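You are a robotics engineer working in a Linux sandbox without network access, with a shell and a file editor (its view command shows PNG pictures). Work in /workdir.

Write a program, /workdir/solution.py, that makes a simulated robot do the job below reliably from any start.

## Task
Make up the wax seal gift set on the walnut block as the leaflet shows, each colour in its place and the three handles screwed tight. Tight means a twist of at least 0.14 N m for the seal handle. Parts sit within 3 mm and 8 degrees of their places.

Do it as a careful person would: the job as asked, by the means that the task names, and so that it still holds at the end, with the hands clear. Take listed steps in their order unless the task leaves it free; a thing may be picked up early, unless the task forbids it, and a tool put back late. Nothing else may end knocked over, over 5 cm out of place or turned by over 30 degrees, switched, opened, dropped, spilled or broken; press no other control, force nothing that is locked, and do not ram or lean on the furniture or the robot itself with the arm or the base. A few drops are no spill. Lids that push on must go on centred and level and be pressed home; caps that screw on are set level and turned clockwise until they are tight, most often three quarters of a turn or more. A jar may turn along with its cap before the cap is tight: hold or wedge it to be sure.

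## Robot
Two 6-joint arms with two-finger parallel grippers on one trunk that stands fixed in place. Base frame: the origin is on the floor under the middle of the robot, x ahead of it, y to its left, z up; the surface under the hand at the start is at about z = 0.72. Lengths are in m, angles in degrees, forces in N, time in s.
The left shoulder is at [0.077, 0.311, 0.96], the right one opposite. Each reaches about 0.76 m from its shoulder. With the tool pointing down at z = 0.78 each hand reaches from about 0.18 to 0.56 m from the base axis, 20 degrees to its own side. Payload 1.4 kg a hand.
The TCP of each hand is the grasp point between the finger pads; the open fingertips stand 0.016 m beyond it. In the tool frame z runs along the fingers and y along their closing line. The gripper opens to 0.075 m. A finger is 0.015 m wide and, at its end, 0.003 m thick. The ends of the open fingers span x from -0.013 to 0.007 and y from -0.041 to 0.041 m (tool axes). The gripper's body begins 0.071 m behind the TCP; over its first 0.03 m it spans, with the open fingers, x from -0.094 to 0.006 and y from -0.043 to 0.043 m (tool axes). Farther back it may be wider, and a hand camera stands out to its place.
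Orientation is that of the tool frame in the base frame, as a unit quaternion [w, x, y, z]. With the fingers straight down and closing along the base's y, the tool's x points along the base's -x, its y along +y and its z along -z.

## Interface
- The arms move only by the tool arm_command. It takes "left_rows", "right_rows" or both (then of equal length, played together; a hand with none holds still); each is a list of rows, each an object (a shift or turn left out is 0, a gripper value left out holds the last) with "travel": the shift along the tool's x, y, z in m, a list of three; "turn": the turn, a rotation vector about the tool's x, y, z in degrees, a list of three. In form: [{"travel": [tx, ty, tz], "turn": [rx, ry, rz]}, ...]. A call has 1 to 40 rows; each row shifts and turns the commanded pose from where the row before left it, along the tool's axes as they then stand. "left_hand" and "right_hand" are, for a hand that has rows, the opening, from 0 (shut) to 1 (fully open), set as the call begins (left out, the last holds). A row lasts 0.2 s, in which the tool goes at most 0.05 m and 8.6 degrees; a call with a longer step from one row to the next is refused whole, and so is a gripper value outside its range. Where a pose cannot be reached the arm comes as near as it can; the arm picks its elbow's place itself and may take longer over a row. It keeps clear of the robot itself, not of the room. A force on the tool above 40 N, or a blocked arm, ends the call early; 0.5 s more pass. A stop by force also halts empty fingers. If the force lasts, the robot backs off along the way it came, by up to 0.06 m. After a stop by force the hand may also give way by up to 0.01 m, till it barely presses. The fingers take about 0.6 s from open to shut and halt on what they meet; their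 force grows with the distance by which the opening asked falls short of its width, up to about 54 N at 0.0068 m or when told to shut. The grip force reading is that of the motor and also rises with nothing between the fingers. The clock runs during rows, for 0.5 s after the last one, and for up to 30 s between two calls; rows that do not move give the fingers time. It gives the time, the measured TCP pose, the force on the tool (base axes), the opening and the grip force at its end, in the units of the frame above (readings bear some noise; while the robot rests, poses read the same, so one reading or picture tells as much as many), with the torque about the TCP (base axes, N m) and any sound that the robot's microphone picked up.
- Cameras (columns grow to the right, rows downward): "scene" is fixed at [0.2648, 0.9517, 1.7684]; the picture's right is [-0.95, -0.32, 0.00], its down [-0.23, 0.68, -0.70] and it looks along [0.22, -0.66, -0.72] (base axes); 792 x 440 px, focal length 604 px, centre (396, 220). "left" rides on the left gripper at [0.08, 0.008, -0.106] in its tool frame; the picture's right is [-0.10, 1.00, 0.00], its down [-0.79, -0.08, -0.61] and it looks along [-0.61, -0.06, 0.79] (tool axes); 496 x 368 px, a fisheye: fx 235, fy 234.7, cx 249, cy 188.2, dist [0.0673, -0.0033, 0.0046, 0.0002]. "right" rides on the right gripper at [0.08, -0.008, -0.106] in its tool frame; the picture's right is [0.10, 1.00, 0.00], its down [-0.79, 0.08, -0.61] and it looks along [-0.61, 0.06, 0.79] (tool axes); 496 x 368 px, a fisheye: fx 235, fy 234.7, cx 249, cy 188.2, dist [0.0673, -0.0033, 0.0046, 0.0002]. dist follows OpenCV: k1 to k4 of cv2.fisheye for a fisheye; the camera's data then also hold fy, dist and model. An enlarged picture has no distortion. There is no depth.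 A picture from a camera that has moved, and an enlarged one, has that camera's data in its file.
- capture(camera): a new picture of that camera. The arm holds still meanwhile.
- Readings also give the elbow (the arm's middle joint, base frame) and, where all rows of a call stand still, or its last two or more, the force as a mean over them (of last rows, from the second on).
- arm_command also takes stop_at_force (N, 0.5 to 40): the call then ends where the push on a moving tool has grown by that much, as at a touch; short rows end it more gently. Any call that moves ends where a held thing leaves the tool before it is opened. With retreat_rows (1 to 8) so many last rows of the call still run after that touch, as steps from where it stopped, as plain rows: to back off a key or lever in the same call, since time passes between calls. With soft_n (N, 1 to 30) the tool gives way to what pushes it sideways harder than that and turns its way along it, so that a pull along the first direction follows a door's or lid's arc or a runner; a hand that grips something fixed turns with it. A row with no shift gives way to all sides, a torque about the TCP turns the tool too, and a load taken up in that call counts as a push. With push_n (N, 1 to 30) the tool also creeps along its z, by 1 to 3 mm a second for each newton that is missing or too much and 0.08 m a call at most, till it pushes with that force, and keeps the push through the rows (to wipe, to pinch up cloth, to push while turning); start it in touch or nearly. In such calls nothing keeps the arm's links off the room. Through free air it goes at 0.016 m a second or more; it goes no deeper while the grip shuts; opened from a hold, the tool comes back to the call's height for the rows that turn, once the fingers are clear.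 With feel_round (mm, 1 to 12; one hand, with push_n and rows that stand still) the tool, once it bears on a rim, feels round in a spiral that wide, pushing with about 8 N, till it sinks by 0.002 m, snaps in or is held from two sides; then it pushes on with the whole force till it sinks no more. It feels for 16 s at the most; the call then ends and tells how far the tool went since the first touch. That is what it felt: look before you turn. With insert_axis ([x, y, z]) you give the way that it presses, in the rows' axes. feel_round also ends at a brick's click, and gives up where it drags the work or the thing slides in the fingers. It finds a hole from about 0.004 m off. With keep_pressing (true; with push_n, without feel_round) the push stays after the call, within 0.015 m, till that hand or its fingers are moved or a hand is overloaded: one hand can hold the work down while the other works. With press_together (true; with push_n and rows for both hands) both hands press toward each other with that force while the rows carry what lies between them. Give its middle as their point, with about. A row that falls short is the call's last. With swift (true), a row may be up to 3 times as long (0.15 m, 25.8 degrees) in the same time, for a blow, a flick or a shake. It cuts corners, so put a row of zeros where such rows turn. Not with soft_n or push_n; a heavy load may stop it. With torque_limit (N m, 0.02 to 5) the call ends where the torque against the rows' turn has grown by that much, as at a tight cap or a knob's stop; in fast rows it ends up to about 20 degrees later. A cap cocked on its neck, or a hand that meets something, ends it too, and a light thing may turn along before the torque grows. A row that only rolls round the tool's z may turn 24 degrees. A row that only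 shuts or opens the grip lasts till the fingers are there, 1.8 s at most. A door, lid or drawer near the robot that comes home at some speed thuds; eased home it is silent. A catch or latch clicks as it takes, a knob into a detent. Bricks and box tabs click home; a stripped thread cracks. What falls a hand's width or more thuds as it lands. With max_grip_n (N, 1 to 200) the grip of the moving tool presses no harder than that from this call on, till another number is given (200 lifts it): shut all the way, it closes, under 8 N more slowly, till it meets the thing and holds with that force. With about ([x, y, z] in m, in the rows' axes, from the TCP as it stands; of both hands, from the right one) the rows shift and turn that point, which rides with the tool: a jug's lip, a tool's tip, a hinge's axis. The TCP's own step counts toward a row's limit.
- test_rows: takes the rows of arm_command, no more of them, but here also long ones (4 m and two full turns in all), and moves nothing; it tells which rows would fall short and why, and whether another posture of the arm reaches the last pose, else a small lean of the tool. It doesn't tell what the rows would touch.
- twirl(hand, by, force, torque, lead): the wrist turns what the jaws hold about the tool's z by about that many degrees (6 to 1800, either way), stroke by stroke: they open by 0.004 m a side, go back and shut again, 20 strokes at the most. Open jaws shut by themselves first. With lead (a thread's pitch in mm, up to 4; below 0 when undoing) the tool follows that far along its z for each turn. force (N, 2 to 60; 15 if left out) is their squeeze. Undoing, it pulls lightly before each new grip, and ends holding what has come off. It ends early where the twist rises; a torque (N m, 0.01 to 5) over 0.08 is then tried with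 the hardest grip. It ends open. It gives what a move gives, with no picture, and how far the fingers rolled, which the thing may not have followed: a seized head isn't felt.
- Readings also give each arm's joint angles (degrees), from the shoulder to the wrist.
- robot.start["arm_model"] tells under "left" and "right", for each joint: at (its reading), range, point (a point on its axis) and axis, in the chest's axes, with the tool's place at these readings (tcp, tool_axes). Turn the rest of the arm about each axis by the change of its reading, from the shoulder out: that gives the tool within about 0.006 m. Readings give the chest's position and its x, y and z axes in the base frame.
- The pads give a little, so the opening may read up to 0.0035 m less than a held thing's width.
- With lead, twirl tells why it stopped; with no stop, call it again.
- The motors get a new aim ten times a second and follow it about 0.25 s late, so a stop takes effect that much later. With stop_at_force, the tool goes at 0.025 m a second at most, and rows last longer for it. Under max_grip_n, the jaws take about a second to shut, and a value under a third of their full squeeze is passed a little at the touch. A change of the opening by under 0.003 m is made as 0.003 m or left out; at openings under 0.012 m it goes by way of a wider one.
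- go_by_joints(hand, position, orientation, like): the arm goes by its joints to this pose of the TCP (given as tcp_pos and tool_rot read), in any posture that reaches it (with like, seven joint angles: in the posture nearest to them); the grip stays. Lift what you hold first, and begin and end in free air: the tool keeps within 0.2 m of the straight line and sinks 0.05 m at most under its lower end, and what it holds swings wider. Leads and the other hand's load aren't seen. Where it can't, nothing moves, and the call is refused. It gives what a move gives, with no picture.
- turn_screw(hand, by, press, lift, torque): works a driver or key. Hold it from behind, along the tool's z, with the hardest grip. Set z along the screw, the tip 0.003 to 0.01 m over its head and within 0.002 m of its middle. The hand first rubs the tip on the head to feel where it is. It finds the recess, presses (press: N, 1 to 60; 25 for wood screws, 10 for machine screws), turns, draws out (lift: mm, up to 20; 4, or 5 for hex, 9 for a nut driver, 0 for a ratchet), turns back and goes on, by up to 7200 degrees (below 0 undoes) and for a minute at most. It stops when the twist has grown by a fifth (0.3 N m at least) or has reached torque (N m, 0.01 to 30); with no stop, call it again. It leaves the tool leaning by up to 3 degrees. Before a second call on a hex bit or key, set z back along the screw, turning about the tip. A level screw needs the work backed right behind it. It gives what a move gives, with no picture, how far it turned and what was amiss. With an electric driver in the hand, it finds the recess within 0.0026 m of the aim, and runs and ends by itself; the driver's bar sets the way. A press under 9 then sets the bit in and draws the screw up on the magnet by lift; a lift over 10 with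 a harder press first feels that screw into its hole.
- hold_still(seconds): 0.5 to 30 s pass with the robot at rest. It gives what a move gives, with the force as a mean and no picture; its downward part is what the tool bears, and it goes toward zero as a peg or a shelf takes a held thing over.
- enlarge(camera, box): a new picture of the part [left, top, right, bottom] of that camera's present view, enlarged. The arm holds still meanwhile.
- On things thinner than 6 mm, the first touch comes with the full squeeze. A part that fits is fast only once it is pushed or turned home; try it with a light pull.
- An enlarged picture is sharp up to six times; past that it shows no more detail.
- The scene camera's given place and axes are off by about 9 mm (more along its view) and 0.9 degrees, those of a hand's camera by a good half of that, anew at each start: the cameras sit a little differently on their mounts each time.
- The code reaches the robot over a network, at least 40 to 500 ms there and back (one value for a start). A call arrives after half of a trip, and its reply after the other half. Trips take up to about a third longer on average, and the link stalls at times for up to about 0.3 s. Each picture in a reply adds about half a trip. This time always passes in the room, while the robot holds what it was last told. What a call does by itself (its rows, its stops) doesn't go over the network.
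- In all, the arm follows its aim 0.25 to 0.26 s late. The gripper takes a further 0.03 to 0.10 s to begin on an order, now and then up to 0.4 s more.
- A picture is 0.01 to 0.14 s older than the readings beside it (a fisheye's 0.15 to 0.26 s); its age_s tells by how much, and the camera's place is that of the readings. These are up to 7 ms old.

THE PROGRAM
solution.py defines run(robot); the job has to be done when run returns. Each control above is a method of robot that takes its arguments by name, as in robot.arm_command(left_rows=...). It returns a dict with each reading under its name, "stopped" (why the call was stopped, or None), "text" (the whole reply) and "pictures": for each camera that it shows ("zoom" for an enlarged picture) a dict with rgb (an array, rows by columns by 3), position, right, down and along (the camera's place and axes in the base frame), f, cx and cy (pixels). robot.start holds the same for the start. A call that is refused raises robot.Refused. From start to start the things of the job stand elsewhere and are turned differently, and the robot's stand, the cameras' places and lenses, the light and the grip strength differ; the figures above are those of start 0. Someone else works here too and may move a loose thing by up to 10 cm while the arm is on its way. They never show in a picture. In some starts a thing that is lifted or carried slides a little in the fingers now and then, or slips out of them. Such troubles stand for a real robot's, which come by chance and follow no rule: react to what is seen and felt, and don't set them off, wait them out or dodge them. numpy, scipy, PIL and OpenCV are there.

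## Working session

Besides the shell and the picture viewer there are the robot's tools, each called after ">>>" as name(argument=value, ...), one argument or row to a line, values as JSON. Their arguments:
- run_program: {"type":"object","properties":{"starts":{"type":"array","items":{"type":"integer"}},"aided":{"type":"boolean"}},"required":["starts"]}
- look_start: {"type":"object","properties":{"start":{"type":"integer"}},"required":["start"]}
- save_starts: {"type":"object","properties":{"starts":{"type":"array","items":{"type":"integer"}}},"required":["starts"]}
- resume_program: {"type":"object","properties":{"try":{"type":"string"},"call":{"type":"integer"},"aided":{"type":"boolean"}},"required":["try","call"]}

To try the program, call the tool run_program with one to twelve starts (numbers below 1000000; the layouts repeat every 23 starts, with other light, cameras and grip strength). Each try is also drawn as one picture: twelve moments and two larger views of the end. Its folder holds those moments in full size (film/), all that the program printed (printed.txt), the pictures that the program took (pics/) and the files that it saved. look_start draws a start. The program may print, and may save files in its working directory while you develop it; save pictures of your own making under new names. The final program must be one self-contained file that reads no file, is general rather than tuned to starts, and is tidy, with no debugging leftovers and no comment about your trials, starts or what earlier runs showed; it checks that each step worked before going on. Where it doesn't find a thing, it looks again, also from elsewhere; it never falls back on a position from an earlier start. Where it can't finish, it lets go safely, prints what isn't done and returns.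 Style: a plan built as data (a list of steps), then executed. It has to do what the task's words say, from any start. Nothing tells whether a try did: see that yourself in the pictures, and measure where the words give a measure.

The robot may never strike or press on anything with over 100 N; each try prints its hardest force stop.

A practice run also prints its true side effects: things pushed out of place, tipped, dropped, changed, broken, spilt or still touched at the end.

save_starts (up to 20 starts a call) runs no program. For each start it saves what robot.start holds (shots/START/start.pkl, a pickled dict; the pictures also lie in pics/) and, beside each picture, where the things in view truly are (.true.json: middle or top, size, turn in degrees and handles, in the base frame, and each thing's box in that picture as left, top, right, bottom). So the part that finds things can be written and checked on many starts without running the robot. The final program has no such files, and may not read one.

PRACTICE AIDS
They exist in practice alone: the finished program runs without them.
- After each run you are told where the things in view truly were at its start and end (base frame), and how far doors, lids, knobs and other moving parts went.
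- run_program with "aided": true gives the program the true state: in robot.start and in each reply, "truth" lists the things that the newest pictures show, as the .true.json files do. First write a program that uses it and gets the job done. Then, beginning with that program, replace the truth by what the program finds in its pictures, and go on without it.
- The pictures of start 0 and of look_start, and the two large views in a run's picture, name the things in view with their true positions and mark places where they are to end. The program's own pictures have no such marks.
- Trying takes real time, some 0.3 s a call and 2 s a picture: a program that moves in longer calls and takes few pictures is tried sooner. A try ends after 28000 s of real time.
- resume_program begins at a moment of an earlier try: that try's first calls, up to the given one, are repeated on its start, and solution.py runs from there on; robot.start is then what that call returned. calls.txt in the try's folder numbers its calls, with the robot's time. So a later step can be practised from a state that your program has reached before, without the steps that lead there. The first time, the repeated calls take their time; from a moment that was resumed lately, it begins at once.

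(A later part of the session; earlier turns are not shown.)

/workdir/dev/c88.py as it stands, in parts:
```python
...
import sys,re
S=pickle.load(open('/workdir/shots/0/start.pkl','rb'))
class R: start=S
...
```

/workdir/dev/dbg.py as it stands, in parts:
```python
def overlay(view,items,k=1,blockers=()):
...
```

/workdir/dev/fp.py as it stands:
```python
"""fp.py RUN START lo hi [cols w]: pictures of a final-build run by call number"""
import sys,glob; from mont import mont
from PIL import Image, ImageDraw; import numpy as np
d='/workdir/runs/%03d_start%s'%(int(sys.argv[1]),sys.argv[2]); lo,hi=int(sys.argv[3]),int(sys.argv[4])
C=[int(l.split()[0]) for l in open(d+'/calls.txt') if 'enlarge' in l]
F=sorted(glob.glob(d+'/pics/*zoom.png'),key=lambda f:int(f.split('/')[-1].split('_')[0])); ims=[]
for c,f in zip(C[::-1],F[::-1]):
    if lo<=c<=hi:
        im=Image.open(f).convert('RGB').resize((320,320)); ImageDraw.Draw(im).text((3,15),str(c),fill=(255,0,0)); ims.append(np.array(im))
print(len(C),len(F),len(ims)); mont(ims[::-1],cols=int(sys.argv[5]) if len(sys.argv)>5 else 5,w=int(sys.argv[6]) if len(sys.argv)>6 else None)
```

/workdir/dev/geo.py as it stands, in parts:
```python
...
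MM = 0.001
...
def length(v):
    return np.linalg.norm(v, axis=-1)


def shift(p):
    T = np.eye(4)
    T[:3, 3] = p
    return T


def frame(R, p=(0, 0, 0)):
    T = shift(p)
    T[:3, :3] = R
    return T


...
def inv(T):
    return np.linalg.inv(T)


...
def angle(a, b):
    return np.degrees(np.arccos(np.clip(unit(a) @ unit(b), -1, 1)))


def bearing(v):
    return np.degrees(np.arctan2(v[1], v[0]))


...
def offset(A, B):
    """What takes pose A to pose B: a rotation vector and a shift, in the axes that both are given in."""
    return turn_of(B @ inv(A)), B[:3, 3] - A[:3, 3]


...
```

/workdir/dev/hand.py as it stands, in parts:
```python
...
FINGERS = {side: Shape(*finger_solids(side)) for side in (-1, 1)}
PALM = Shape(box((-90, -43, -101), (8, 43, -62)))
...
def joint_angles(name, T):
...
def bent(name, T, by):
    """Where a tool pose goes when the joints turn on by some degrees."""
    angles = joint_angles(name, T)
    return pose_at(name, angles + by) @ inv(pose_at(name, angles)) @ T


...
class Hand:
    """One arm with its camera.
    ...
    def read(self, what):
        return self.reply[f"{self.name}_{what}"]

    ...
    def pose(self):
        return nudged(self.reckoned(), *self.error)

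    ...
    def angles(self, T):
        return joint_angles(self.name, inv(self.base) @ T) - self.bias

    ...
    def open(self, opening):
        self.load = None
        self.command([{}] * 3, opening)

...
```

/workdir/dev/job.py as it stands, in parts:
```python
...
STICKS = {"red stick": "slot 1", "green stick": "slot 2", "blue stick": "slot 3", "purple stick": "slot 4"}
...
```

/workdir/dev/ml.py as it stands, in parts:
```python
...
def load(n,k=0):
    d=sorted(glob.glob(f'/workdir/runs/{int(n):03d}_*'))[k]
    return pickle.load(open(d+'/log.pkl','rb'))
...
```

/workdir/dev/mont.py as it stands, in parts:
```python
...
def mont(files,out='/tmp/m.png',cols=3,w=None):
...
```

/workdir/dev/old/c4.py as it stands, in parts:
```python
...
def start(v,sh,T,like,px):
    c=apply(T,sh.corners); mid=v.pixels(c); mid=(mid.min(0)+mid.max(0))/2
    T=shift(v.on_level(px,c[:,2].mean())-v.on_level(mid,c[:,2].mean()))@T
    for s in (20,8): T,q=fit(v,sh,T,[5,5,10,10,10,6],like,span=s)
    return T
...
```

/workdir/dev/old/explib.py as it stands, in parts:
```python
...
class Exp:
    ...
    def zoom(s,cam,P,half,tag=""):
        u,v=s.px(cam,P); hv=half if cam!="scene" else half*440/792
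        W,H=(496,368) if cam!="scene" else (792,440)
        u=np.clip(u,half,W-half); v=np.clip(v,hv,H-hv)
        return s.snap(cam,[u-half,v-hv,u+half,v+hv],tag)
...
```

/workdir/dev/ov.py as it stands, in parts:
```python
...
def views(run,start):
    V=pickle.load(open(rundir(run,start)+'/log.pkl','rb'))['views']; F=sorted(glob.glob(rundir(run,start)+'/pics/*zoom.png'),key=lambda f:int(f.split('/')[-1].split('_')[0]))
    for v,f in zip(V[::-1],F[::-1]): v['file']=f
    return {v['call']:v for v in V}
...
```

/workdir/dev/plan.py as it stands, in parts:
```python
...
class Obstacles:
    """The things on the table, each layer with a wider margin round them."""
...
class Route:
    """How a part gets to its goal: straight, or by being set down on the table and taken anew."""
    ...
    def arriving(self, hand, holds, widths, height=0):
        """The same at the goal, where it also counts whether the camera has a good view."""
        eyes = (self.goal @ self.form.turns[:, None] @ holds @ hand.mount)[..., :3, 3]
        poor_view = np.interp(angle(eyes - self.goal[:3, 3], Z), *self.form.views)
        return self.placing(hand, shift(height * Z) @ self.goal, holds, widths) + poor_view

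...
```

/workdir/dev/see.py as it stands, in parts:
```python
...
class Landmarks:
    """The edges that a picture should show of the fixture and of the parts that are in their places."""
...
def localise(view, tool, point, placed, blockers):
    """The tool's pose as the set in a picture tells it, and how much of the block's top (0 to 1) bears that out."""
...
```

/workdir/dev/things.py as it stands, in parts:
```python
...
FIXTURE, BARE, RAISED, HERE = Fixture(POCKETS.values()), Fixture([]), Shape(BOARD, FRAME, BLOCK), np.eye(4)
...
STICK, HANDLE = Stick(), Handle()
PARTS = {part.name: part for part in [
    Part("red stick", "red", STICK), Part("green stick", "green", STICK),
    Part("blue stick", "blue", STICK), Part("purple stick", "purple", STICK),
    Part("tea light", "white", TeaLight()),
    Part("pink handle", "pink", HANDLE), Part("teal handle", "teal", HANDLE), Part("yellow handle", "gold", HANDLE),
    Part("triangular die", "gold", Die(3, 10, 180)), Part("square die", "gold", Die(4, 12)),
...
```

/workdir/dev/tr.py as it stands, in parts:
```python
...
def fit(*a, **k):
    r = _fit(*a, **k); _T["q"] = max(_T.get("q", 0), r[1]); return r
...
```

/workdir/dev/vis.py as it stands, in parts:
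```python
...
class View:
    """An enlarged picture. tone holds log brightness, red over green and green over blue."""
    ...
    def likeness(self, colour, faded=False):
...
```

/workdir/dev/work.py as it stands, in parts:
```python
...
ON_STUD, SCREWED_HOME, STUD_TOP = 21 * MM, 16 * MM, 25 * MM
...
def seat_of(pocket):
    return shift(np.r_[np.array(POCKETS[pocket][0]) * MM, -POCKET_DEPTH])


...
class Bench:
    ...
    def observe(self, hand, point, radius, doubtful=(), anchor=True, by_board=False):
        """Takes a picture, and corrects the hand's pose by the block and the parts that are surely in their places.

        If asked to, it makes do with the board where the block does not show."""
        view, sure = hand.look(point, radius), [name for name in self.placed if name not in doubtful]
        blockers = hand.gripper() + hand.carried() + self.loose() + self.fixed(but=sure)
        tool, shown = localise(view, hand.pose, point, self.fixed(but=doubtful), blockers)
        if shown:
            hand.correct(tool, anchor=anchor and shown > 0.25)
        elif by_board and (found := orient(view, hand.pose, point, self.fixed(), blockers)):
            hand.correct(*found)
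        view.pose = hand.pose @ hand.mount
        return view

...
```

View /tmp/m.png

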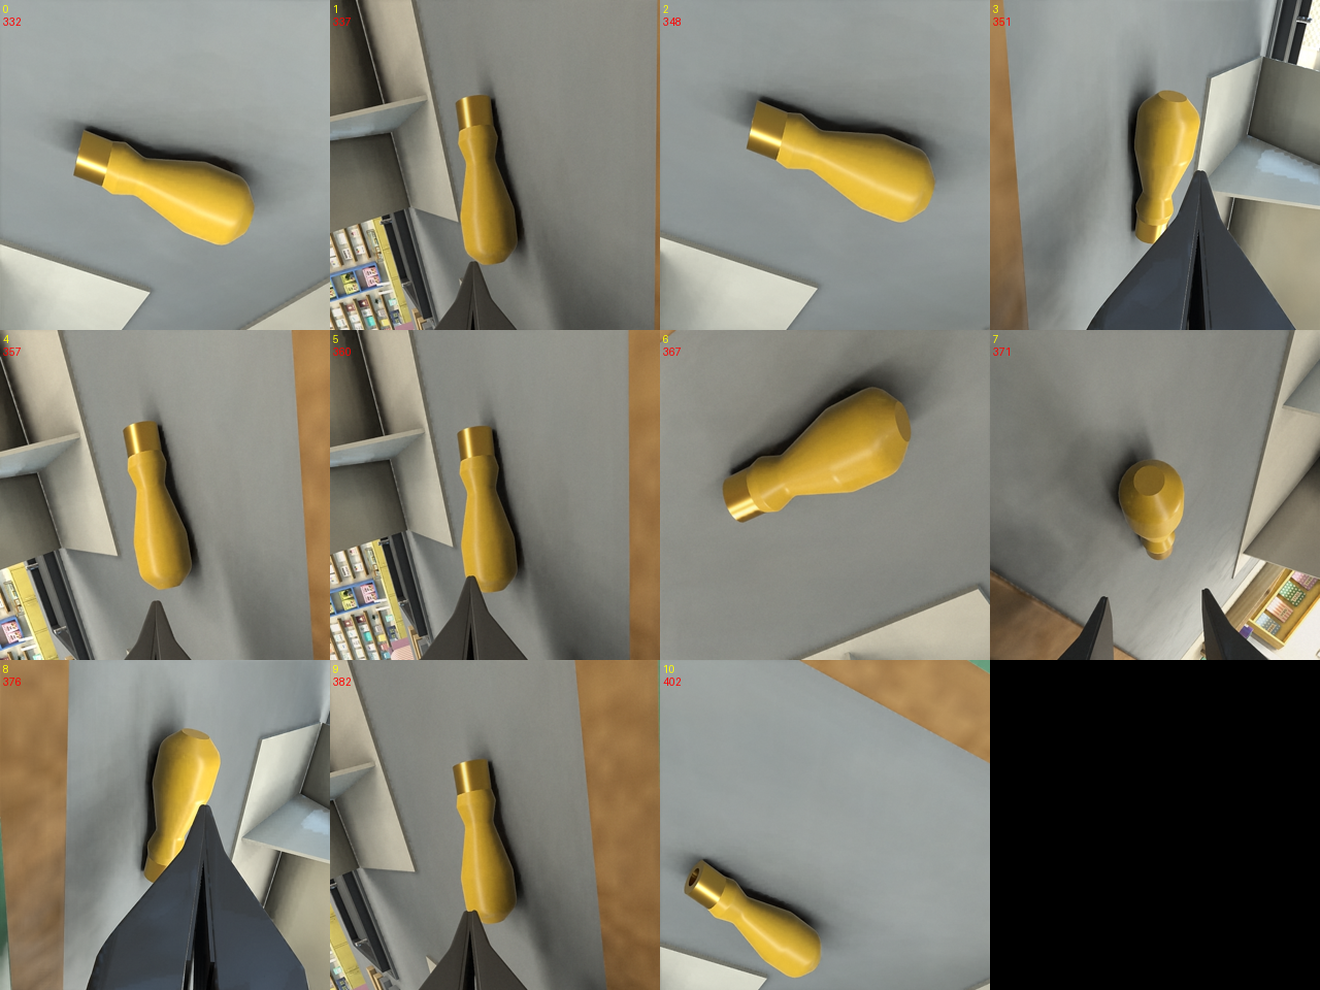

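```bash
cd /workdir/dev; sed -i 's/\.resize((320,320))/.resize((520,520))/' fp.py; python3 fp.py 42 147 461 472 3 520; cp /tmp/m.png /tmp/m1.png; grep -c enlarge ../runs/042_start22/calls.txt; awk '/enlarge/{printf "%s ",$1}' ../runs/042_start22/calls.txt | cut -c1-900
```

```text
190 190 3
231
5 9 12 15 18 21 24 27 30 34 39 42 45 48 54 57 60 63 68 71 79 83 86 89 93 96 99 108 111 114 117 121 124 127 136 139 142 145 149 152 159 167 171 174 177 181 184 189 192 200 203 206 209 213 220 224 228 231 239 242 256 262 270 274 278 281 285 289 293 296 306 309 312 315 319 322 325 333 336 340 343 347 350 354 357 361 370 374 377 380 383 386 392 395 398 401 406 413 421 428 436 443 458 473 488 503 510 515 519 527 530 540 543 551 555 558 561 568 571 574 577 582 589 597 604 620 635 651 669 685 702 708 712 716 719 722 727 734 740 743 747 750 754 759 767 773 776 779 782 786 791 798 804 807 810 814 817 822 829 835 838 842 846 849 854 861 866 870 874 878 881 886 893 899 902 906 910 913 918 925 931 934 942 945 948 951 958 962 965 968 973 981 989 996 1003 1010 1018 1034 1049 1062 1069 1075 1078 1082 1086 1090 1093 1098 1104 1111 1117 1120 1123 1127 1131 1136 1143 1149 1152 1155 1158 1161 1167 1175 118
```

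View /tmp/m1.png

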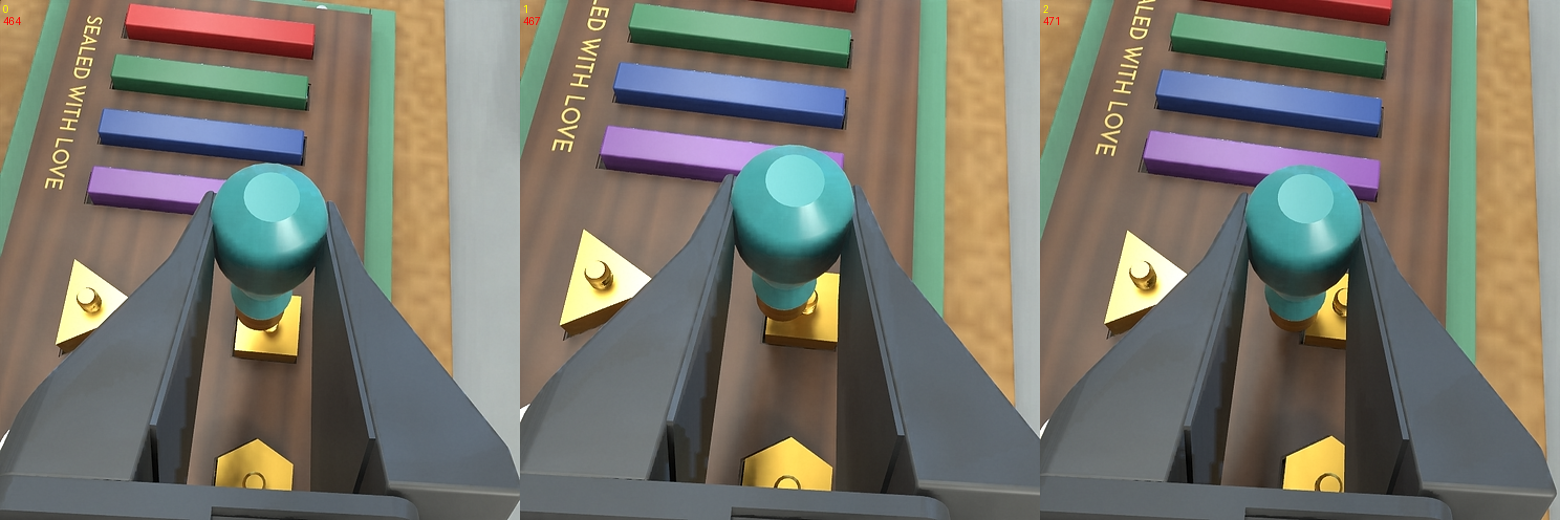

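```bash
cd /workdir/dev; cat lib.py | head -30; cat vis.py; python3 - <<'E'
import glob,json
F=sorted(glob.glob('/workdir/runs/042_start147/pics/*zoom.json'))
print(F[100], json.load(open(F[100])))
E
```

```text
import os
for _f in ('geo','vis','things','hand','see','plan','work','job','dbg'): exec(open('/workdir/dev/'+_f+'.py').read())
from ml import *
np.set_printoptions(precision=2,suppress=True,linewidth=200)
def LV(l): return View(l['pic'],l['pose'])
def loadrun(name): return pickle.load(open(glob.glob(f'/workdir/runs/{name}*/log.pkl')[0],'rb'))


# ---------------------------------------------------------------- pictures

GAMMA = 1.5
TONES = np.float32([[0.3, 2, 0], [0.5, -2, 1.5], [0.2, 0, -1.5]]) / GAMMA

# Where each colour lies in the plane of red over green and green over blue.
PALETTE = {
    "plain": [(0, 0.05), (0.3, 0.4), (0.55, 0.55), (0.62, 0.65), (0.65, 0.3), (1.0, 0.35), (-0.1, 0.15)],
    "red": [(2.1, 0.05), (1.65, 0.05), (1.7, 0.35)],
    "green": [(-1.1, 0.5), (-0.85, 0.45), (-0.58, 0.3), (-0.45, 0.62), (-0.1, 0.65)],
    "blue": [(-0.6, -0.72), (-0.35, -0.45), (-0.05, -0.48)],
    "purple": [(0.9, -0.85), (0.65, -0.6), (0.95, -0.58)],
    "teal": [(-1.25, 0), (-0.8, 0)],
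    "pink": [(1.05, -0.17), (0.8, -0.1)],
    "gold": [(0.5, 1.55), (0.5, 1.1), (0.2, 0.95), (0.8, 1.3), (1.05, 1.9)],
}


@cache
def nearness(colour, faded):
    """A table over the colour plane: 1 where this colour is the nearest by far, 0 where another is.

    A faded colour, as glare leaves it, has only to be told from the plain ones."""
    grid = np.dstack(np.meshgrid(*[np.arange(-2.5, 2.5, 0.05)] * 2))
    own, others = PALETTE[colour], [spot for name in PALETTE if name != colour for spot in PALETTE[name]]
    if faded:
        own, others = np.r_[own, np.array(own[:2]) * 0.5, np.array(own[:1]) * 0.3], PALETTE["plain"] + PALETTE["gold"]
    own, others = (length(grid[:, :, None] - np.array(spots)).min(2) for spots in (own, others))
    return np.clip(0.5 + 2 * (others - own), 0, 1).astype(np.float32)


def sample(image, pixels):
    grid = pixels.astype(np.float32).reshape(len(pixels), -1, 2)
    values = cv2.remap(image, grid, None, cv2.INTER_LINEAR, borderMode=cv2.BORDER_REPLICATE)
    return values.reshape(pixels.shape[:-1] + image.shape[2:])


class View:
    """An enlarged picture. tone holds log brightness, red over green and green over blue."""

    def __init__(self, picture, pose):
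        self.rgb, self.pose = picture["rgb"], pose
        self.f, self.centre = picture["f"], np.array([picture["cx"], picture["cy"]]) - 0.5
        self.light = cv2.GaussianBlur((self.rgb.astype(np.float32) + 15) ** GAMMA, (0, 0), 0.8)
        self.tone = np.log(self.light) @ TONES
        self.outline = cache(self.outline)

    @property
    def eye(self):
        return self.pose[:3, 3]

    def likeness(self, colour, faded=False):
        bright = self.tone[..., 0]
        if colour == "pale":
            return np.clip(2 * (bright - np.percentile(bright, 25) - 0.15), 0, 1)
        if colour == "cork":
            return np.clip(3 * (self.tone[..., 1] + self.tone[..., 2] - 0.45), 0, 1)
        if colour == "white":
            tint = length(self.tone[..., 1:] - np.float32([0.1, 0.15]))
            return np.clip(5 * (bright - np.median(bright) - 0.15), 0, 1) * np.clip(2.7 - 9 * tint, 0, 1)
        like = sample(nearness(colour, faded and colour != "gold"), (self.tone[..., 1:] + 2.5) / 0.05)
        glare = (self.rgb[..., 1] > 225) * (self.tone[..., 1] < 0.15) * np.clip(0.5 + 2 * self.tone[..., 2], 0, 1)
        return np.maximum(like, glare) if colour == "gold" else like

    def outline(self, colour):
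        """What lies inside the outline of a part of this colour, brass included; a tea light's cup has none of its own."""
        return None if colour == "white" else np.maximum(self.likeness(colour, faded=True), self.likeness("gold"))

    def pixels(self, points):
        local = (points - self.eye) @ self.pose[:3, :3]
        return local[..., :2] / np.maximum(local[..., 2:], 1e-3) * self.f + self.centre

    def rays(self, pixels):
        flat = (np.asarray(pixels, float) - self.centre) / self.f
        return unit(np.concatenate([flat, np.ones_like(flat[..., :1])], -1) @ self.pose[:3, :3].T)

    def on_level(self, pixels, z):
        rays = self.rays(pixels)
        return self.eye + rays * (z - self.eye[2]) / np.minimum(rays[..., 2:], -1e-3)

    def shows(self, pixels, border=3):
        return ((pixels > border) & (pixels < np.array(self.rgb.shape[1::-1]) - 1 - border)).all(-1)

    def hidden(self, points, things):
        return concealed(self.eye, points, things)


def edge_marks(view, shape, T, likeness, blockers, span):
    """Looks across every visible edge of a shape for steps in the picture.

    It gives points on the edges, how their pixels go across as they move, and the places and weights of the steps."""
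    gap = max(0.6 * MM, 5 * length(T[:3, 3] - view.eye) / view.f)
    points, along, outline = shape.edges(apply(inv(T), view.eye), gap)
    points, along = apply(T, points), along @ T[:3, :3].T
    pixels = view.pixels(points)
    keep = view.shows(pixels)
    keep[keep] = ~view.hidden(points[keep], blockers)
    if keep.sum() < 12:
        return None
    points, along, outline, pixels = points[keep], along[keep], outline[keep], pixels[keep]
    tangent = unit(view.pixels(points + 1e-4 * along) - pixels)
    normal = tangent[:, ::-1] * [-1, 1]
    steps = np.arange(-np.ceil(span) - 4, np.ceil(span) + 5)
    line = pixels[:, None] + steps[:, None] * normal[:, None]
    light = np.mean([sample(view.light, line + k * tangent[:, None]) for k in (-2, 0, 2)], 0)
    change = length((light[:, 2:] - light[:, :-2]) / cv2.blur(light, (11, 1))[:, 1:-1] @ TONES)
    before, peak, after = change[:, 2:-4], change[:, 3:-3], change[:, 4:-2]
    place = steps[4:-4] + 0.5 * np.clip((before - after) / np.minimum(before - 2 * peak + after, -1e-6), -1, 1)
    weight = (peak >= before) * (peak > after) * peak ** 2 / (peak ** 2 + 0.07 ** 2) * (peak > 0.025)
    if likeness is not None:
        like = sample(likeness, line)
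        inside, outside = like[:, 7:-1], like[:, 1:-7]
        weight = weight * np.where(outline[:, None], np.clip(0.2 + 0.3 * inside + inside - outside, 0.03, 1), 0.7)
    local = (points - view.eye) @ view.pose[:3, :3]
    pull = np.c_[normal, -(normal * local[:, :2]).sum(1) / local[:, 2]] * view.f / local[:, 2:]
    return points, pull @ view.pose[:3, :3].T, place, weight


def met(place, weight):
    return (weight * np.exp(-0.5 * (place / 1.2) ** 2)).max(1)


def fit(view, shape, T, turns, shifts, blockers, likeness=None, span=12.0, expected=None, pivot=None):
    """Moves a shape till its edges lie on the picture's, and tells what share of them do.

    turns (degrees, about the pivot) and shifts (mm) tell how far it is likely to be from the expected pose:
    one number, one for each axis, or three directions as columns."""
    pivot = shift(shape.middle if pivot is None else pivot)
    expected = (T if expected is None else expected) @ pivot
    turns, shifts = (np.array(v) if np.ndim(v) == 2 else np.eye(3) * v for v in (turns, shifts))
    widths = [span * 0.6 ** i for i in range(12) if span * 0.6 ** i > 1.2] + [1.0, 0.8]
    for width in widths:
        marks = edge_marks(view, shape, T, likeness, blockers, 2.5 * width)
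        if marks is None:
            return T, 0.0
        points, pull, place, weight = marks
        J = np.c_[np.cross(points - (T @ pivot)[:3, 3], pull) @ np.radians(turns), pull @ shifts * MM]
        rotation, travel = offset(T @ pivot, expected)
        home = np.r_[inv(turns) @ rotation, inv(shifts) @ travel / MM]
        step = np.zeros(6)
        for _ in range(4):
            near = weight * np.exp(-0.5 * ((place - (J @ step)[:, None]) / width) ** 2)
            total = near.sum(1) + 1e-9
            trust = total / (total + 0.15) / (2.0 * width) ** 2
            target = (near * place).sum(1) / total
            step = np.linalg.solve(J.T @ (J * trust[:, None]) + np.eye(6), J.T @ (trust * target) + home)
        T = nudged(T @ pivot, turns @ step[:3], shifts @ step[3:] * MM) @ inv(pivot)
    return T, float(met(place - (J @ step)[:, None], weight).mean())
/workdir/runs/042_start147/pics/392_zoom.json {'position': [0.4954, -0.1565, 0.949], 'right': [-0.419, 0.9045, -0.0788], 'down': [0.1928, 0.1733, 0.9658], 'along': [0.8873, 0.3895, -0.2471], 'f': 1095.3, 'cx': 258.9, 'cy': 928.5, 'age_s': 0.195}
```

```bash
cd /workdir/dev; cat > c91.py <<'E'
from ov import *
import json
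d='/workdir/runs/042_start147'
C=[int(l.split()[0]) for l in open(d+'/calls.txt') if 'enlarge' in l]
F=sorted(glob.glob(d+'/pics/*zoom.png'),key=lambda f:int(f.split('/')[-1].split('_')[0])); CF=dict(zip(C[::-1],F[::-1]))
r=views(43,147)[309]
j0=json.load(open(d+'/pics/000_right.json'))
def cam(j): return frame(Rotation.from_matrix(np.array([j[k] for k in ('right','down','along')]).T).as_matrix(), j['position'])
# nominal mount
S=pickle.load(open('/workdir/shots/0/start.pkl','rb'))
class R: start=S
nom=Hand(R,'right').mount
placed=[(PARTS[n].form.shape,T) for n,T in r['placed'].items()]
for n,p in STICKS.items(): placed.append((STICK.shape,seat_of(p)))
ims=[]
for c in (464,467,471):
    j=json.load(open(CF[c].replace('.png','.json'))); reading=cam(j)@inv(nom)
    tool=r['base']@bent('right',reading,r['bias']); print(c,'joints',joint_angles('right',reading).round(), 'dev',np.round(r['joints']))
    w=.0257; bl=[(FINGERS[s],tool@shift(s*Y*w/2)) for s in (-1,1)]+[(PALM,tool),(HANDLE.shape,tool@inv(r['load'][1]))]
    v=View(dict(j,rgb=np.array(Image.open(CF[c]).convert('RGB'))),tool@r['mount']); point=np.array([36,-40,30])*MM
    span,pale=MM*v.f/length(point-v.eye),v.likeness('pale'); marks=Landmarks(v,FIXTURE,placed,bl,5*MM/span); res=[]
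    for x,y in product(range(-20,21,4),repeat=2):
        T,q=fit(v,marks,shift(v.pose[:3,:2]@[x,y]*MM),0.8,3,[],pale,max(3,span*2),shift(v.pose[:3,:2]@[x,y]*MM),tool[:3,3]); res.append((q,offset(tool,inv(T)@tool)[1]*1000,T))
    res.sort(key=lambda a:-a[0]); seen=[]
    for q,p,T in res:
        if all(length(p-s)>3 for s in seen) and len(seen)<6: seen.append(p); print('   %.2f'%q,p)
    T,sh=localise(v,tool,point,placed,bl); print('  localise',sh,offset(tool,T)[1]*1000)
    v.pose=inv(res[0][2])@v.pose; ims.append(overlay(v,[(FIXTURE,HERE,(0,255,255))]))
mont(ims,cols=3,w=520)
E
OMP_NUM_THREADS=1 python3 c91.py
```

```text
464 joints [ 12.  74.  43.  52.  57. 109.] dev [  46.   81.    0.   30.   62.  149. -106.]
   0.43 [-5.26 -3.99 -0.53]
   0.33 [-6.95 -6.24  2.92]
   0.30 [-5.96 -9.18  0.84]
   0.29 [-4.4  26.13 -0.24]
   0.29 [-4.35 20.6  -0.18]
   0.27 [ -5.64 -17.08  -3.32]
  localise 0.5794871794871795 [-5.15 -3.97 -0.51]
467 joints [ 13.  81.  34.  55.  59. 108.] dev [  46.   81.    0.   30.   62.  149. -106.]
   0.39 [-14.31 -10.33  -0.4 ]
   0.38 [-13.46  -6.73  -0.51]
   0.35 [-13.79  -8.45  -5.37]
   0.30 [-13.86  19.47  -0.39]
   0.30 [-15.21  19.27   2.56]
   0.29 [-8.8  -8.04 -9.55]
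  localise 0.0 [-2.75 -6.41  4.19]
471 joints [ 13.  89.  20.  61.  59. 108.] dev [  46.   81.    0.   30.   62.  149. -106.]
   0.29 [-15.2  -13.43  -6.24]
   0.28 [-20.   -14.84  -1.47]
   0.28 [-19.43 -13.39  -8.3 ]
   0.27 [ -4.81 -15.56   3.64]
   0.27 [-12.66 -13.39  -8.83]
   0.27 [ -3.94 -14.77   0.59]
  localise 0.0 [-3.3  13.83  3.2 ]
```

```bash
cd /workdir/dev; cat > c92.py <<'E'
from ov import *
import sys,re
rows=[]
for run in sys.argv[1:]:
  for d in sorted(glob.glob('/workdir/runs/%03d_start*'%int(run))):
    L=pickle.load(open(d+'/log.pkl','rb')); V={v['call']:v for v in L['views']}
    lines=open(d+'/trace.txt').read().split('\n'); cur=None
    for l in lines:
        if ' put True' in l: cur=dict(d=d.split('/')[-1],loc=[],c=0,call=int(l.split()[0]),bad=0); rows.append(cur)
        elif cur is not None:
            if ' corner ' in l: cur['c']+=1; v=V[int(l.split()[0])]; cur['j']=v['joints']; cur['name']=v['load'][0]; cur['h']=v['hand']; cur['lean']=angle((v['pose']@inv(v['mount']))[:3,2],-Z)
            elif ' loc q' in l: cur['loc'].append((float(l.split('q')[1][:4]),length(np.array([float(x) for x in re.findall(r'-?[\d.]+',l.split('] [')[1])]))))
            elif 'SETBACK' in l: cur['bad']=l.split('SETBACK')[1][:30]; cur=None
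            elif 'STEP' in l or ' stroke ' in l or ' sits ' in l: cur=None
rows=[r for r in rows if 'j' in r]
for kind in ('stick','light','die','handle'):
    R=[r for r in rows if kind in r['name']]; e=np.array([r['j'][3] for r in R])
    print(kind,len(R),'elbow pct',np.percentile(e,[0,5,10,25,50]))
    for lo,hi in ((0,40),(40,50),(50,65),(65,90),(90,180)):
        S=[r for r in R if lo<=r['j'][3]<hi]
        if S: print('   ',lo,hi,len(S),'tries %.2f'%np.mean([r['c'] for r in S]),'bad',sum(bool(r['bad']) for r in S),'first %.1f max %.1f'%(np.mean([r['loc'][0][1] for r in S]),max(r['loc'][0][1] for r in S)),'later %.1f max %.1f'%(np.mean([x[1] for r in S for x in r['loc'][1:]]),max(x[1] for r in S for x in r['loc'][1:])),'minq %.2f'%min(x[0] for r in S for x in r['loc']),'lowq',sum(x[0]<.33 for r in S for x in r['loc']))
for r in rows:
    if 'handle' in r['name'] and (r['j'][3]<55 or r['bad']): print(r['d'],r['call'],r['name'],r['h'],np.round(r['j']),'lean%.0f'%r['lean'],r['c'],r['bad'],' '.join('%.2f/%.1f'%x for x in r['loc'][:7]))
E
OMP_NUM_THREADS=1 python3 c92.py 39 40 41 43
```

```text
stick 120 elbow pct [43.1  47.78 51.41 59.73 66.8 ]
    40 50 10 tries 1.40 bad 0 first 3.0 max 4.7 later 1.5 max 3.3 minq 0.44 lowq 0
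    50 65 40 tries 1.25 bad 0 first 1.7 max 3.2 later 1.2 max 3.7 minq 0.44 lowq 0
    65 90 68 tries 1.26 bad 0 first 1.3 max 3.6 later 1.2 max 2.9 minq 0.42 lowq 0
    90 180 2 tries 1.00 bad 0 first 2.7 max 2.7 later 0.9 max 1.7 minq 0.61 lowq 0
light 34 elbow pct [41.8  49.04 54.32 60.32 63.45]
    40 50 2 tries 1.50 bad 0 first 3.3 max 3.7 later 1.1 max 1.8 minq 0.45 lowq 0
    50 65 17 tries 1.00 bad 0 first 3.6 max 5.0 later 1.2 max 2.8 minq 0.41 lowq 0
    65 90 13 tries 1.15 bad 0 first 2.6 max 4.1 later 1.2 max 2.5 minq 0.42 lowq 0
    90 180 2 tries 1.00 bad 0 first 0.9 max 0.9 later 1.8 max 2.5 minq 0.51 lowq 0
die 101 elbow pct [53.4 58.3 61.9 65.7 71.3]
    50 65 20 tries 1.35 bad 0 first 2.7 max 5.8 later 1.7 max 8.4 minq 0.34 lowq 0
    65 90 68 tries 1.34 bad 0 first 2.5 max 4.3 later 1.5 max 4.2 minq 0.34 lowq 0
    90 180 13 tries 1.38 bad 0 first 2.4 max 4.7 later 1.6 max 3.9 minq 0.33 lowq 0
handle 100 elbow pct [17.7  52.77 59.1  69.1  85.4 ]
    0 40 2 tries 1.50 bad 1 first 3.5 max 3.9 later 3.0 max 10.2 minq 0.45 lowq 0
    40 50 2 tries 1.50 bad 0 first 7.0 max 10.1 later 1.5 max 3.4 minq 0.45 lowq 0
    50 65 15 tries 1.40 bad 0 first 3.3 max 5.2 later 1.0 max 2.0 minq 0.38 lowq 0
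    65 90 37 tries 1.81 bad 2 first 3.6 max 5.5 later 1.4 max 3.8 minq 0.41 lowq 0
    90 180 44 tries 1.61 bad 2 first 3.2 max 5.7 later 1.2 max 3.3 minq 0.43 lowq 0
039_start93 669 yellow handle right [ 21.  41.   0. 118. -43.  42. -20.] lean72 6  the yellow handle does not go 0.57/3.7 0.54/1.6 0.53/0.8 0.53/2.5 0.53/2.2 0.55/1.1 0.55/1.2
039_start94 609 pink handle right [ 11.  72.   0.  54.  42.  27. 101.] lean61 1 0 0.40/2.3 0.38/0.8 0.39/1.1
040_start104 445 teal handle right [  52.   85.    0.   26.   56.  149. -105.] lean61 1 0 0.51/3.2 0.53/2.8 0.51/0.4
040_start104 622 pink handle right [ 12.  75.   0.  53.  41.  27. 103.] lean65 3 0 0.41/2.3 0.41/1.2 0.40/0.7 0.40/2.0 0.40/1.0 0.40/0.9 0.42/1.4
040_start113 456 teal handle right [ 3. 72.  0. 54. 57. 32. 82.] lean60 1 0 0.44/2.5 0.42/0.8 0.44/1.0
040_start81 345 teal handle right [  52.   76.    0.   46.   40.  149. -110.] lean61 1 0 0.55/3.9 0.54/0.7 0.52/0.4
041_start123 351 teal handle right [12. 74.  0. 50. 44. 27. 97.] lean61 4 0 0.45/3.4 0.42/0.8 0.42/1.5 0.43/1.1 0.42/1.8 0.42/1.0 0.42/0.6
041_start130 533 pink handle right [ 23.  52.   0.  80.  -0.  39. -37.] lean62 6  the pink handle does not go i 0.53/5.1 0.53/1.0 0.53/1.6 0.53/2.7 0.54/3.2 0.52/3.0 0.54/3.4
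041_start130 810 yellow handle right [ 32.  52.   0.  76.  13.  40. -46.] lean57 6  the yellow handle does not go 0.49/5.0 0.47/0.9 0.48/1.3 0.47/0.9 0.48/0.9 0.46/1.9 0.48/1.7
041_start131 954 yellow handle left [11. 72.  0. 54. 50. 30. 93.] lean60 1 0 0.49/3.4 0.48/0.6 0.50/1.4
043_start147 304 teal handle right [  46.   78.    0.   44.   46.  149. -114.] lean61 2 0 0.45/10.1 0.52/3.4 0.53/2.1 0.53/1.1 0.52/1.0
043_start160 234 teal handle right [ 15.  40.   0. 115. -43.  46. -18.] lean69 6  the teal handle does not go i 0.56/2.6 0.58/1.8 0.58/1.2 0.57/1.4 0.57/0.9 0.57/1.6 0.58/3.0
043_start170 292 teal handle right [  46.   91.    0.   18.   59.  152. -109.] lean63 2  the teal handle does not go i 0.52/3.9 0.49/1.7 0.51/1.8 0.45/10.2 0.47/1.0
```

```bash
cd /workdir/dev; cat > c93.py <<'E'
from ov import *
import sys,re
S=pickle.load(open('/workdir/shots/0/start.pkl','rb'))
class R: start=S
for run,st,call in ((43,170,292),(43,147,304),(40,104,445),(40,81,345),(41,123,351),(39,94,609)):
    V=views(run,st); r=V[call]; h=Hand(R,r['hand']); h.base,h.bias,h.mount=r['base'],r['bias'],r['mount']
    nxt=[V[c] for c in V if call<c<call+16]
    print(run,st,'bias',h.bias)
    for v in nxt: P=v['pose']@inv(v['mount']); print('    ',v['call'],'read',joint_angles(h.name,v['reading']).round(),'nominal',h.angles(P).round(),'err',offset(v['base']@bent(h.name,v['reading'],v['bias']),P)[1]*1000,offset(v['base']@bent(h.name,v['reading'],v['bias']),P)[0])
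    name,hold=r['load']; hold=[x for x in nxt][0]['load'][1]
    placed=[(PARTS[n].form.shape,T) for n,T in r['placed'].items()]
    goal=seat_of('square pocket' if 'teal' in name else 'hexagonal pocket')@shift(Z*ON_STUD)
    rt=Route(HANDLE,goal,[h],Obstacles(placed)); c=rt.arriving(h,hold[None],np.array([.027]),3*MM)[:,0]
    T=goal@HANDLE.turns@hold
    print('  ',' '.join('%d:%.1f(e%d)'%(bearing(t[:3,2]),x,h.angles(t)[2]) for t,x in list(zip(T,c)) if x<99))
E
OMP_NUM_THREADS=1 python3 c93.py
```

```text
43 170 bias [ 0.67  0.34 -0.87 -5.75  0.24  1.17]
     297 read [  46.   74.   46.   49.  -58. -110.] nominal [  45.   72.   48.   47.  -58. -111.] err [ 0.08 -3.66 -1.23] [ 0.15 -0.04  0.08]
     300 read [  46.   78.   40.   50.  -59. -109.] nominal [  46.   76.   45.   47.  -59. -110.] err [-0.94 -4.86 -1.93] [ 0.15 -0.06  0.03]
     303 read [  46.   81.   37.   52.  -61. -109.] nominal [  46.   78.   44.   46.  -60. -110.] err [-2.11 -4.02 -0.87] [ 0.28 -0.26  0.39]
     307 read [  46.   87.   24.   62.  -61. -106.] nominal [  46.   77.   45.   50.  -60. -107.] err [ -8.95 -11.59  -1.34] [0.08 0.   0.23]
   -34:4.5(e45)
43 147 bias [ 0.45  0.22 -0.84 -5.86  0.43  0.99]
     309 read [  46.   81.   30.   62.  -59. -106.] nominal [  46.   75.   43.   54.  -59. -107.] err [-5.58 -8.18 -1.69] [ 0.31 -0.27  0.08]
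     313 read [  46.   80.   37.   51.  -59. -112.] nominal [  46.   77.   45.   46.  -59. -112.] err [-3.01 -6.03 -1.98] [ 0.09 -0.56 -0.03]
     316 read [  46.   78.   43.   47.  -59. -113.] nominal [  46.   75.   49.   42.  -59. -114.] err [-2.8  -4.06 -1.45] [ 0.17 -0.77  0.26]
     319 read [  46.   77.   42.   49.  -59. -113.] nominal [  46.   75.   48.   45.  -59. -113.] err [-3.38 -3.48 -2.17] [ 0.05 -0.78  0.27]
   -36:4.3(e32)
40 104 bias [-0.95  0.26  0.01  0.35  0.78 -0.68]
     449 read [  51.   74.   43.   46.  -59. -107.] nominal [  51.   72.   48.   41.  -59. -108.] err [-0.91 -2.8  -1.19] [ 0.18 -0.98  0.25]
     452 read [  51.   80.   35.   50.  -59. -106.] nominal [  51.   77.   43.   43.  -60. -107.] err [-1.29 -3.1  -4.01] [ 0.15 -1.54  0.34]
     455 read [  51.   85.   26.   56.  -59. -105.] nominal [  51.   81.   37.   47.  -60. -106.] err [-0.97 -3.31 -3.81] [ 0.17 -1.49  0.31]
   -29:3.3(e41)
40 81 bias [-0.6   0.09  0.26  0.13  0.79 -0.21]
     349 read [  51.   74.   43.   46.  -59. -107.] nominal [  51.   74.   44.   44.  -60. -108.] err [ 0.45 -1.42 -3.63] [-0.41 -0.52 -0.02]
     352 read [  51.   77.   41.   45.  -59. -107.] nominal [  51.   77.   44.   42.  -59. -108.] err [ 0.61 -2.16 -3.49] [-0.23 -0.45  0.11]
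     355 read [  52.   76.   46.   39.  -59. -110.] nominal [  51.   75.   49.   36.  -59. -111.] err [ 0.7  -2.54 -3.34] [-0.19 -0.6   0.17]
   -29:3.5(e42)
41 123 bias [ 1.22  0.5  -0.08  3.77 -2.15  0.67]
     354 read [12. 69. 52. 48. 61. 97.] nominal [12. 67. 55. 46. 60. 97.] err [-2.42 -1.76  1.49] [-0.18 -0.57 -0.08]
     357 read [13. 72. 51. 45. 61. 98.] nominal [12. 71. 53. 44. 60. 98.] err [-1.8  -1.6   2.08] [-0.75 -0.6  -0.05]
     361 read [12. 75. 48. 46. 63. 97.] nominal [12. 73. 51. 44. 63. 97.] err [-1.98 -1.23  3.5 ] [-0.53 -0.57 -0.08]
     364 read [12. 75. 47. 48. 63. 96.] nominal [12. 73. 50. 47. 63. 96.] err [-2.28 -1.12  2.38] [-0.6  -0.48 -0.03]
   -39:2.0(e44) -33:3.2(e63) 92:4.0(e69) 98:1.3(e52)
39 94 bias [ 1.35 -0.31  0.9   1.96 -2.26  0.75]
     613 read [11. 71. 49. 53. 62. 97.] nominal [11. 71. 50. 53. 62. 97.] err [-1.49 -1.7  -0.33] [-0.23  0.   -0.02]
     616 read [11. 72. 51. 48. 62. 99.] nominal [11. 72. 52. 47. 62. 99.] err [-1.24 -1.02  0.36] [-0.47  0.08 -0.21]
     619 read [ 11.  73.  54.  43.  63. 101.] nominal [ 11.  71.  56.  42.  63. 101.] err [-1.05 -1.25  1.45] [-0.48 -0.12 -0.25]
   -38:5.0(e50) -32:7.2(e67) 93:4.0(e66) 99:1.3(e48)
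```

```bash
cd /workdir/dev; cat > c94.py <<'E'
from ov import *
import sys,re
n=0;Q=[]
for run in sys.argv[1:]:
  for d in sorted(glob.glob('/workdir/runs/%03d_start*'%int(run))):
    L=pickle.load(open(d+'/log.pkl','rb'))
    for v in L['views']:
        if 'loc' not in v: continue
        P=v['pose']@inv(v['mount'])
        if v['load'] and abs(P[0,3])<.08 and abs(P[1,3])<.13 and 'point' in v and v['point'][2]<.06:
            n+=1
            if v['shown']<.12: print(d.split('/')[-1],v['call'],v['load'][0],'q%.2f shown%.2f'%(v['loc'],v['shown']),P[:3,3]*1000)
        if v['loc']: Q.append((v['loc'],v['shown'],bool(v['load']),d.split('/')[-1],v['call']))
print(n,len(Q)); q=np.array([x[0] for x in Q]); print(np.histogram(q,[0,.2,.25,.3,.33,.36,.39,.42,.5,1])[0])
print([ (a[3],a[4],round(a[0],2),a[2]) for a in Q if a[0]<.31])
E
OMP_NUM_THREADS=1 python3 c94.py 39 40 41 43 | cut -c1-2500
```

```text
1231 3822
[   0    0    0    5   63  144  374 1803 1433]
[]
```

```bash
cd /workdir/runs; for x in "043_start160 234" "041_start130 533" "041_start130 810" "039_start93 669"; do set -- $x; echo == $x; awk -v c=$2 '$1>=c && $1<c+50' $1/trace.txt | awk '/SETBACK/{exit} /chosen|pressed|corner|lag/{print}' | sed -E 's/moved.*TRUE/TRUE/; s/ +/ /g; s/fit (teal|pink|yellow) handle//' | cut -c1-130; done
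```

```text
== 043_start160 234
240 482 lag [-1.6 -0.6 -0.6]
243 486 pressed [2.4 1.3 6.3] [ 0.7 -0.7 0.2] F [-1.4, -0.4, 3.2] M [-0.03, 0.12, 0.01] w25.4
244 486 corner 4.7
246 490 lag [-1.6 -0.8 0.7]
249 496 pressed [6. 3.3 6.8] [ 0.7 -1.4 0.1] F [0.8, -0.2, 3.5] M [-0.03, 0.07, -0.01] w25.4
250 496 corner 4.8
252 500 lag [ 1.8 -1. 0.6]
255 511 pressed [5.2 1.8 7.1] [ 0.9 -1.5 0.2] F [1.0, -0.7, 2.4] M [-0.05, 0.09, 0.05] w25.4
256 511 corner 5.2
258 514 lag [-0.3 0.9 0.5]
261 522 pressed [4.6 3.4 6.3] [ 1.2 -1.5 0.5] F [0.4, -0.3, 2.9] M [0.01, 0.1, -0.03] w25.4
262 522 corner 5.3
264 525 lag [-0.1 0.1 0. ]
267 532 pressed [4. 2.7 6.5] [ 1.1 -1.5 0.6] F [0.7, -1.1, 2.5] M [-0.03, 0.1, 0.0] w25.4
268 532 corner 5.3
270 536 lag [ 0.1 0.9 -0.1]
273 546 pressed [3.4 1.8 6.6] [ 0.8 -1.7 0.6] F [1.2, -1.0, 2.3] M [0.02, 0.06, 0.04] w25.4
274 546 corner 5.2
== 041_start130 533
537 924  q0.75 at [ 33. -107.5 47.5] t1.3 chosen TRUE[ 2 3 -2] t1
539 926 lag [-0.5 -0.8 0.6]
542 930 pressed [-0.1 1.9 6.1] [ 1. -0. 0.3] F [-4.3, -2.2, 3.5] M [-0.09, 0.07, 0.02] w25.3
543 930 corner 4.8
545 933 lag [ 0. -0.5 1.9]
552 943 pressed [3.8 4.6 6.4] [ 1.6 -1.3 0.8] F [2.4, 0.6, 2.9] M [0.0, -0.02, -0.01] w25.5
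553 943 corner 4.8
555 946 lag [-0.3 0. 0.9]
563 960 pressed [5.7 4.5 6.4] [ 1.8 -1.8 0.8] F [2.9, -0.5, 1.8] M [0.05, -0.01, 0.02] w25.6
564 960 corner 4.6
566 963 lag [1.1 0.5 0.5]
571 971 pressed [3.3 4. 6.2] [ 1.6 -1.4 0.8] F [2.3, 1.1, 1.3] M [0.04, 0.06, -0.02] w25.6
572 971 corner 4.5
574 974 lag [-0.2 -1. -0.5]
579 982 pressed [3.2 3.4 5.9] [ 1.4 -1.2 0.7] F [0.8, -0.1, 2.8] M [-0.03, 0.15, 0.06] w25.6
580 982 corner 4.3
582 984 lag [-0.2 0.7 0.3]
== 041_start130 810
816 1459 lag [ 0.2 -0.6 0.5]
819 1462 pressed [1.5 0.2 5.1] [ 0.3 0.1 -0.3] F [-2.8, -2.1, 4.1] M [-0.08, 0.04, -0.03] w25.6
820 1462 corner 3.8
822 1465 lag [ 1.5 -0.4 1.6]
825 1472 pressed [1. 2.4 5.7] [ 1.2 0.4 -0.1] F [3.4, -0.1, 5.4] M [-0.16, 0.05, 0.01] w25.6
826 1472 corner 4.2
828 1476 lag [0.6 0. 0.5]
831 1486 pressed [-0.1 3. 5.5] [1.5 0.4 0.3] F [-0.1, -1.3, 3.8] M [-0.07, 0.08, 0.02] w25.5
832 1486 corner 4.3
834 1489 lag [ 0.1 -0.2 -1.8]
837 1496 pressed [0.1 3.5 5.2] [1.6 0.2 0.6] F [2.6, 0.2, 4.4] M [-0.07, 0.04, 0.03] w25.5
838 1496 corner 4.5
840 1499 lag [-0.1 -0.1 -0.7]
843 1505 pressed [0.2 1.8 5.4] [ 1.2 -0.2 0.3] F [2.7, 0.3, 4.6] M [-0.15, 0.02, -0.05] w25.5
844 1505 corner 4.3
846 1507 lag [0. 0.5 1.4]
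850 1519 pressed [0. 3.1 6.1] [ 1.7 -0.2 0.6] F [2.2, 0.9, 4.0] M [-0.09, 0.08, 0.01] w25.5
851 1519 corner 4.3
== 039_start93 669
676 1306 lag [-0.6 0.3 -1.2]
679 1310 pressed [2.6 3.2 5.8] [ 0.9 -1.3 0.6] F [-1.4, -2.5, 4.9] M [-0.08, 0.04, 0.01] w25.6
680 1310 corner 4.5
682 1313 lag [-0.9 -0.3 -0.7]
685 1320 pressed [0.5 3.9 6.7] [ 1.2 -0.9 1.1] F [-0.7, -2.7, 4.9] M [-0.08, 0.13, 0.01] w25.6
686 1320 corner 5.6
688 1323 lag [-1. 1. -0.7]
691 1333 pressed [2.2 3. 5.7] [ 1. -1.2 0.7] F [0.2, -1.2, 3.7] M [-0.03, 0.05, 0.06] w25.6
692 1333 corner 4.3
694 1336 lag [-0.1 1.6 0.1]
697 1342 pressed [2.4 2.6 6.1] [ 1. -1.2 0.6] F [-0.1, 1.4, 2.8] M [-0.03, 0.1, 0.01] w25.6
698 1342 corner 4.4
700 1346 lag [-0.5 0.6 0.6]
703 1352 pressed [2.7 2.5 5.6] [ 0.8 -1. 0.4] F [0.0, -0.2, 3.5] M [-0.01, 0.07, -0.05] w25.6
704 1352 corner 4.2
706 1355 lag [0.3 0.1 0.2]
709 1365 pressed [1.9 2.4 6. ] [ 1. -1.4 0.6] F [-0.5, -0.9, 3.1] M [-0.02, 0.07, 0.01] w25.6
710 1365 corner 4.4
```

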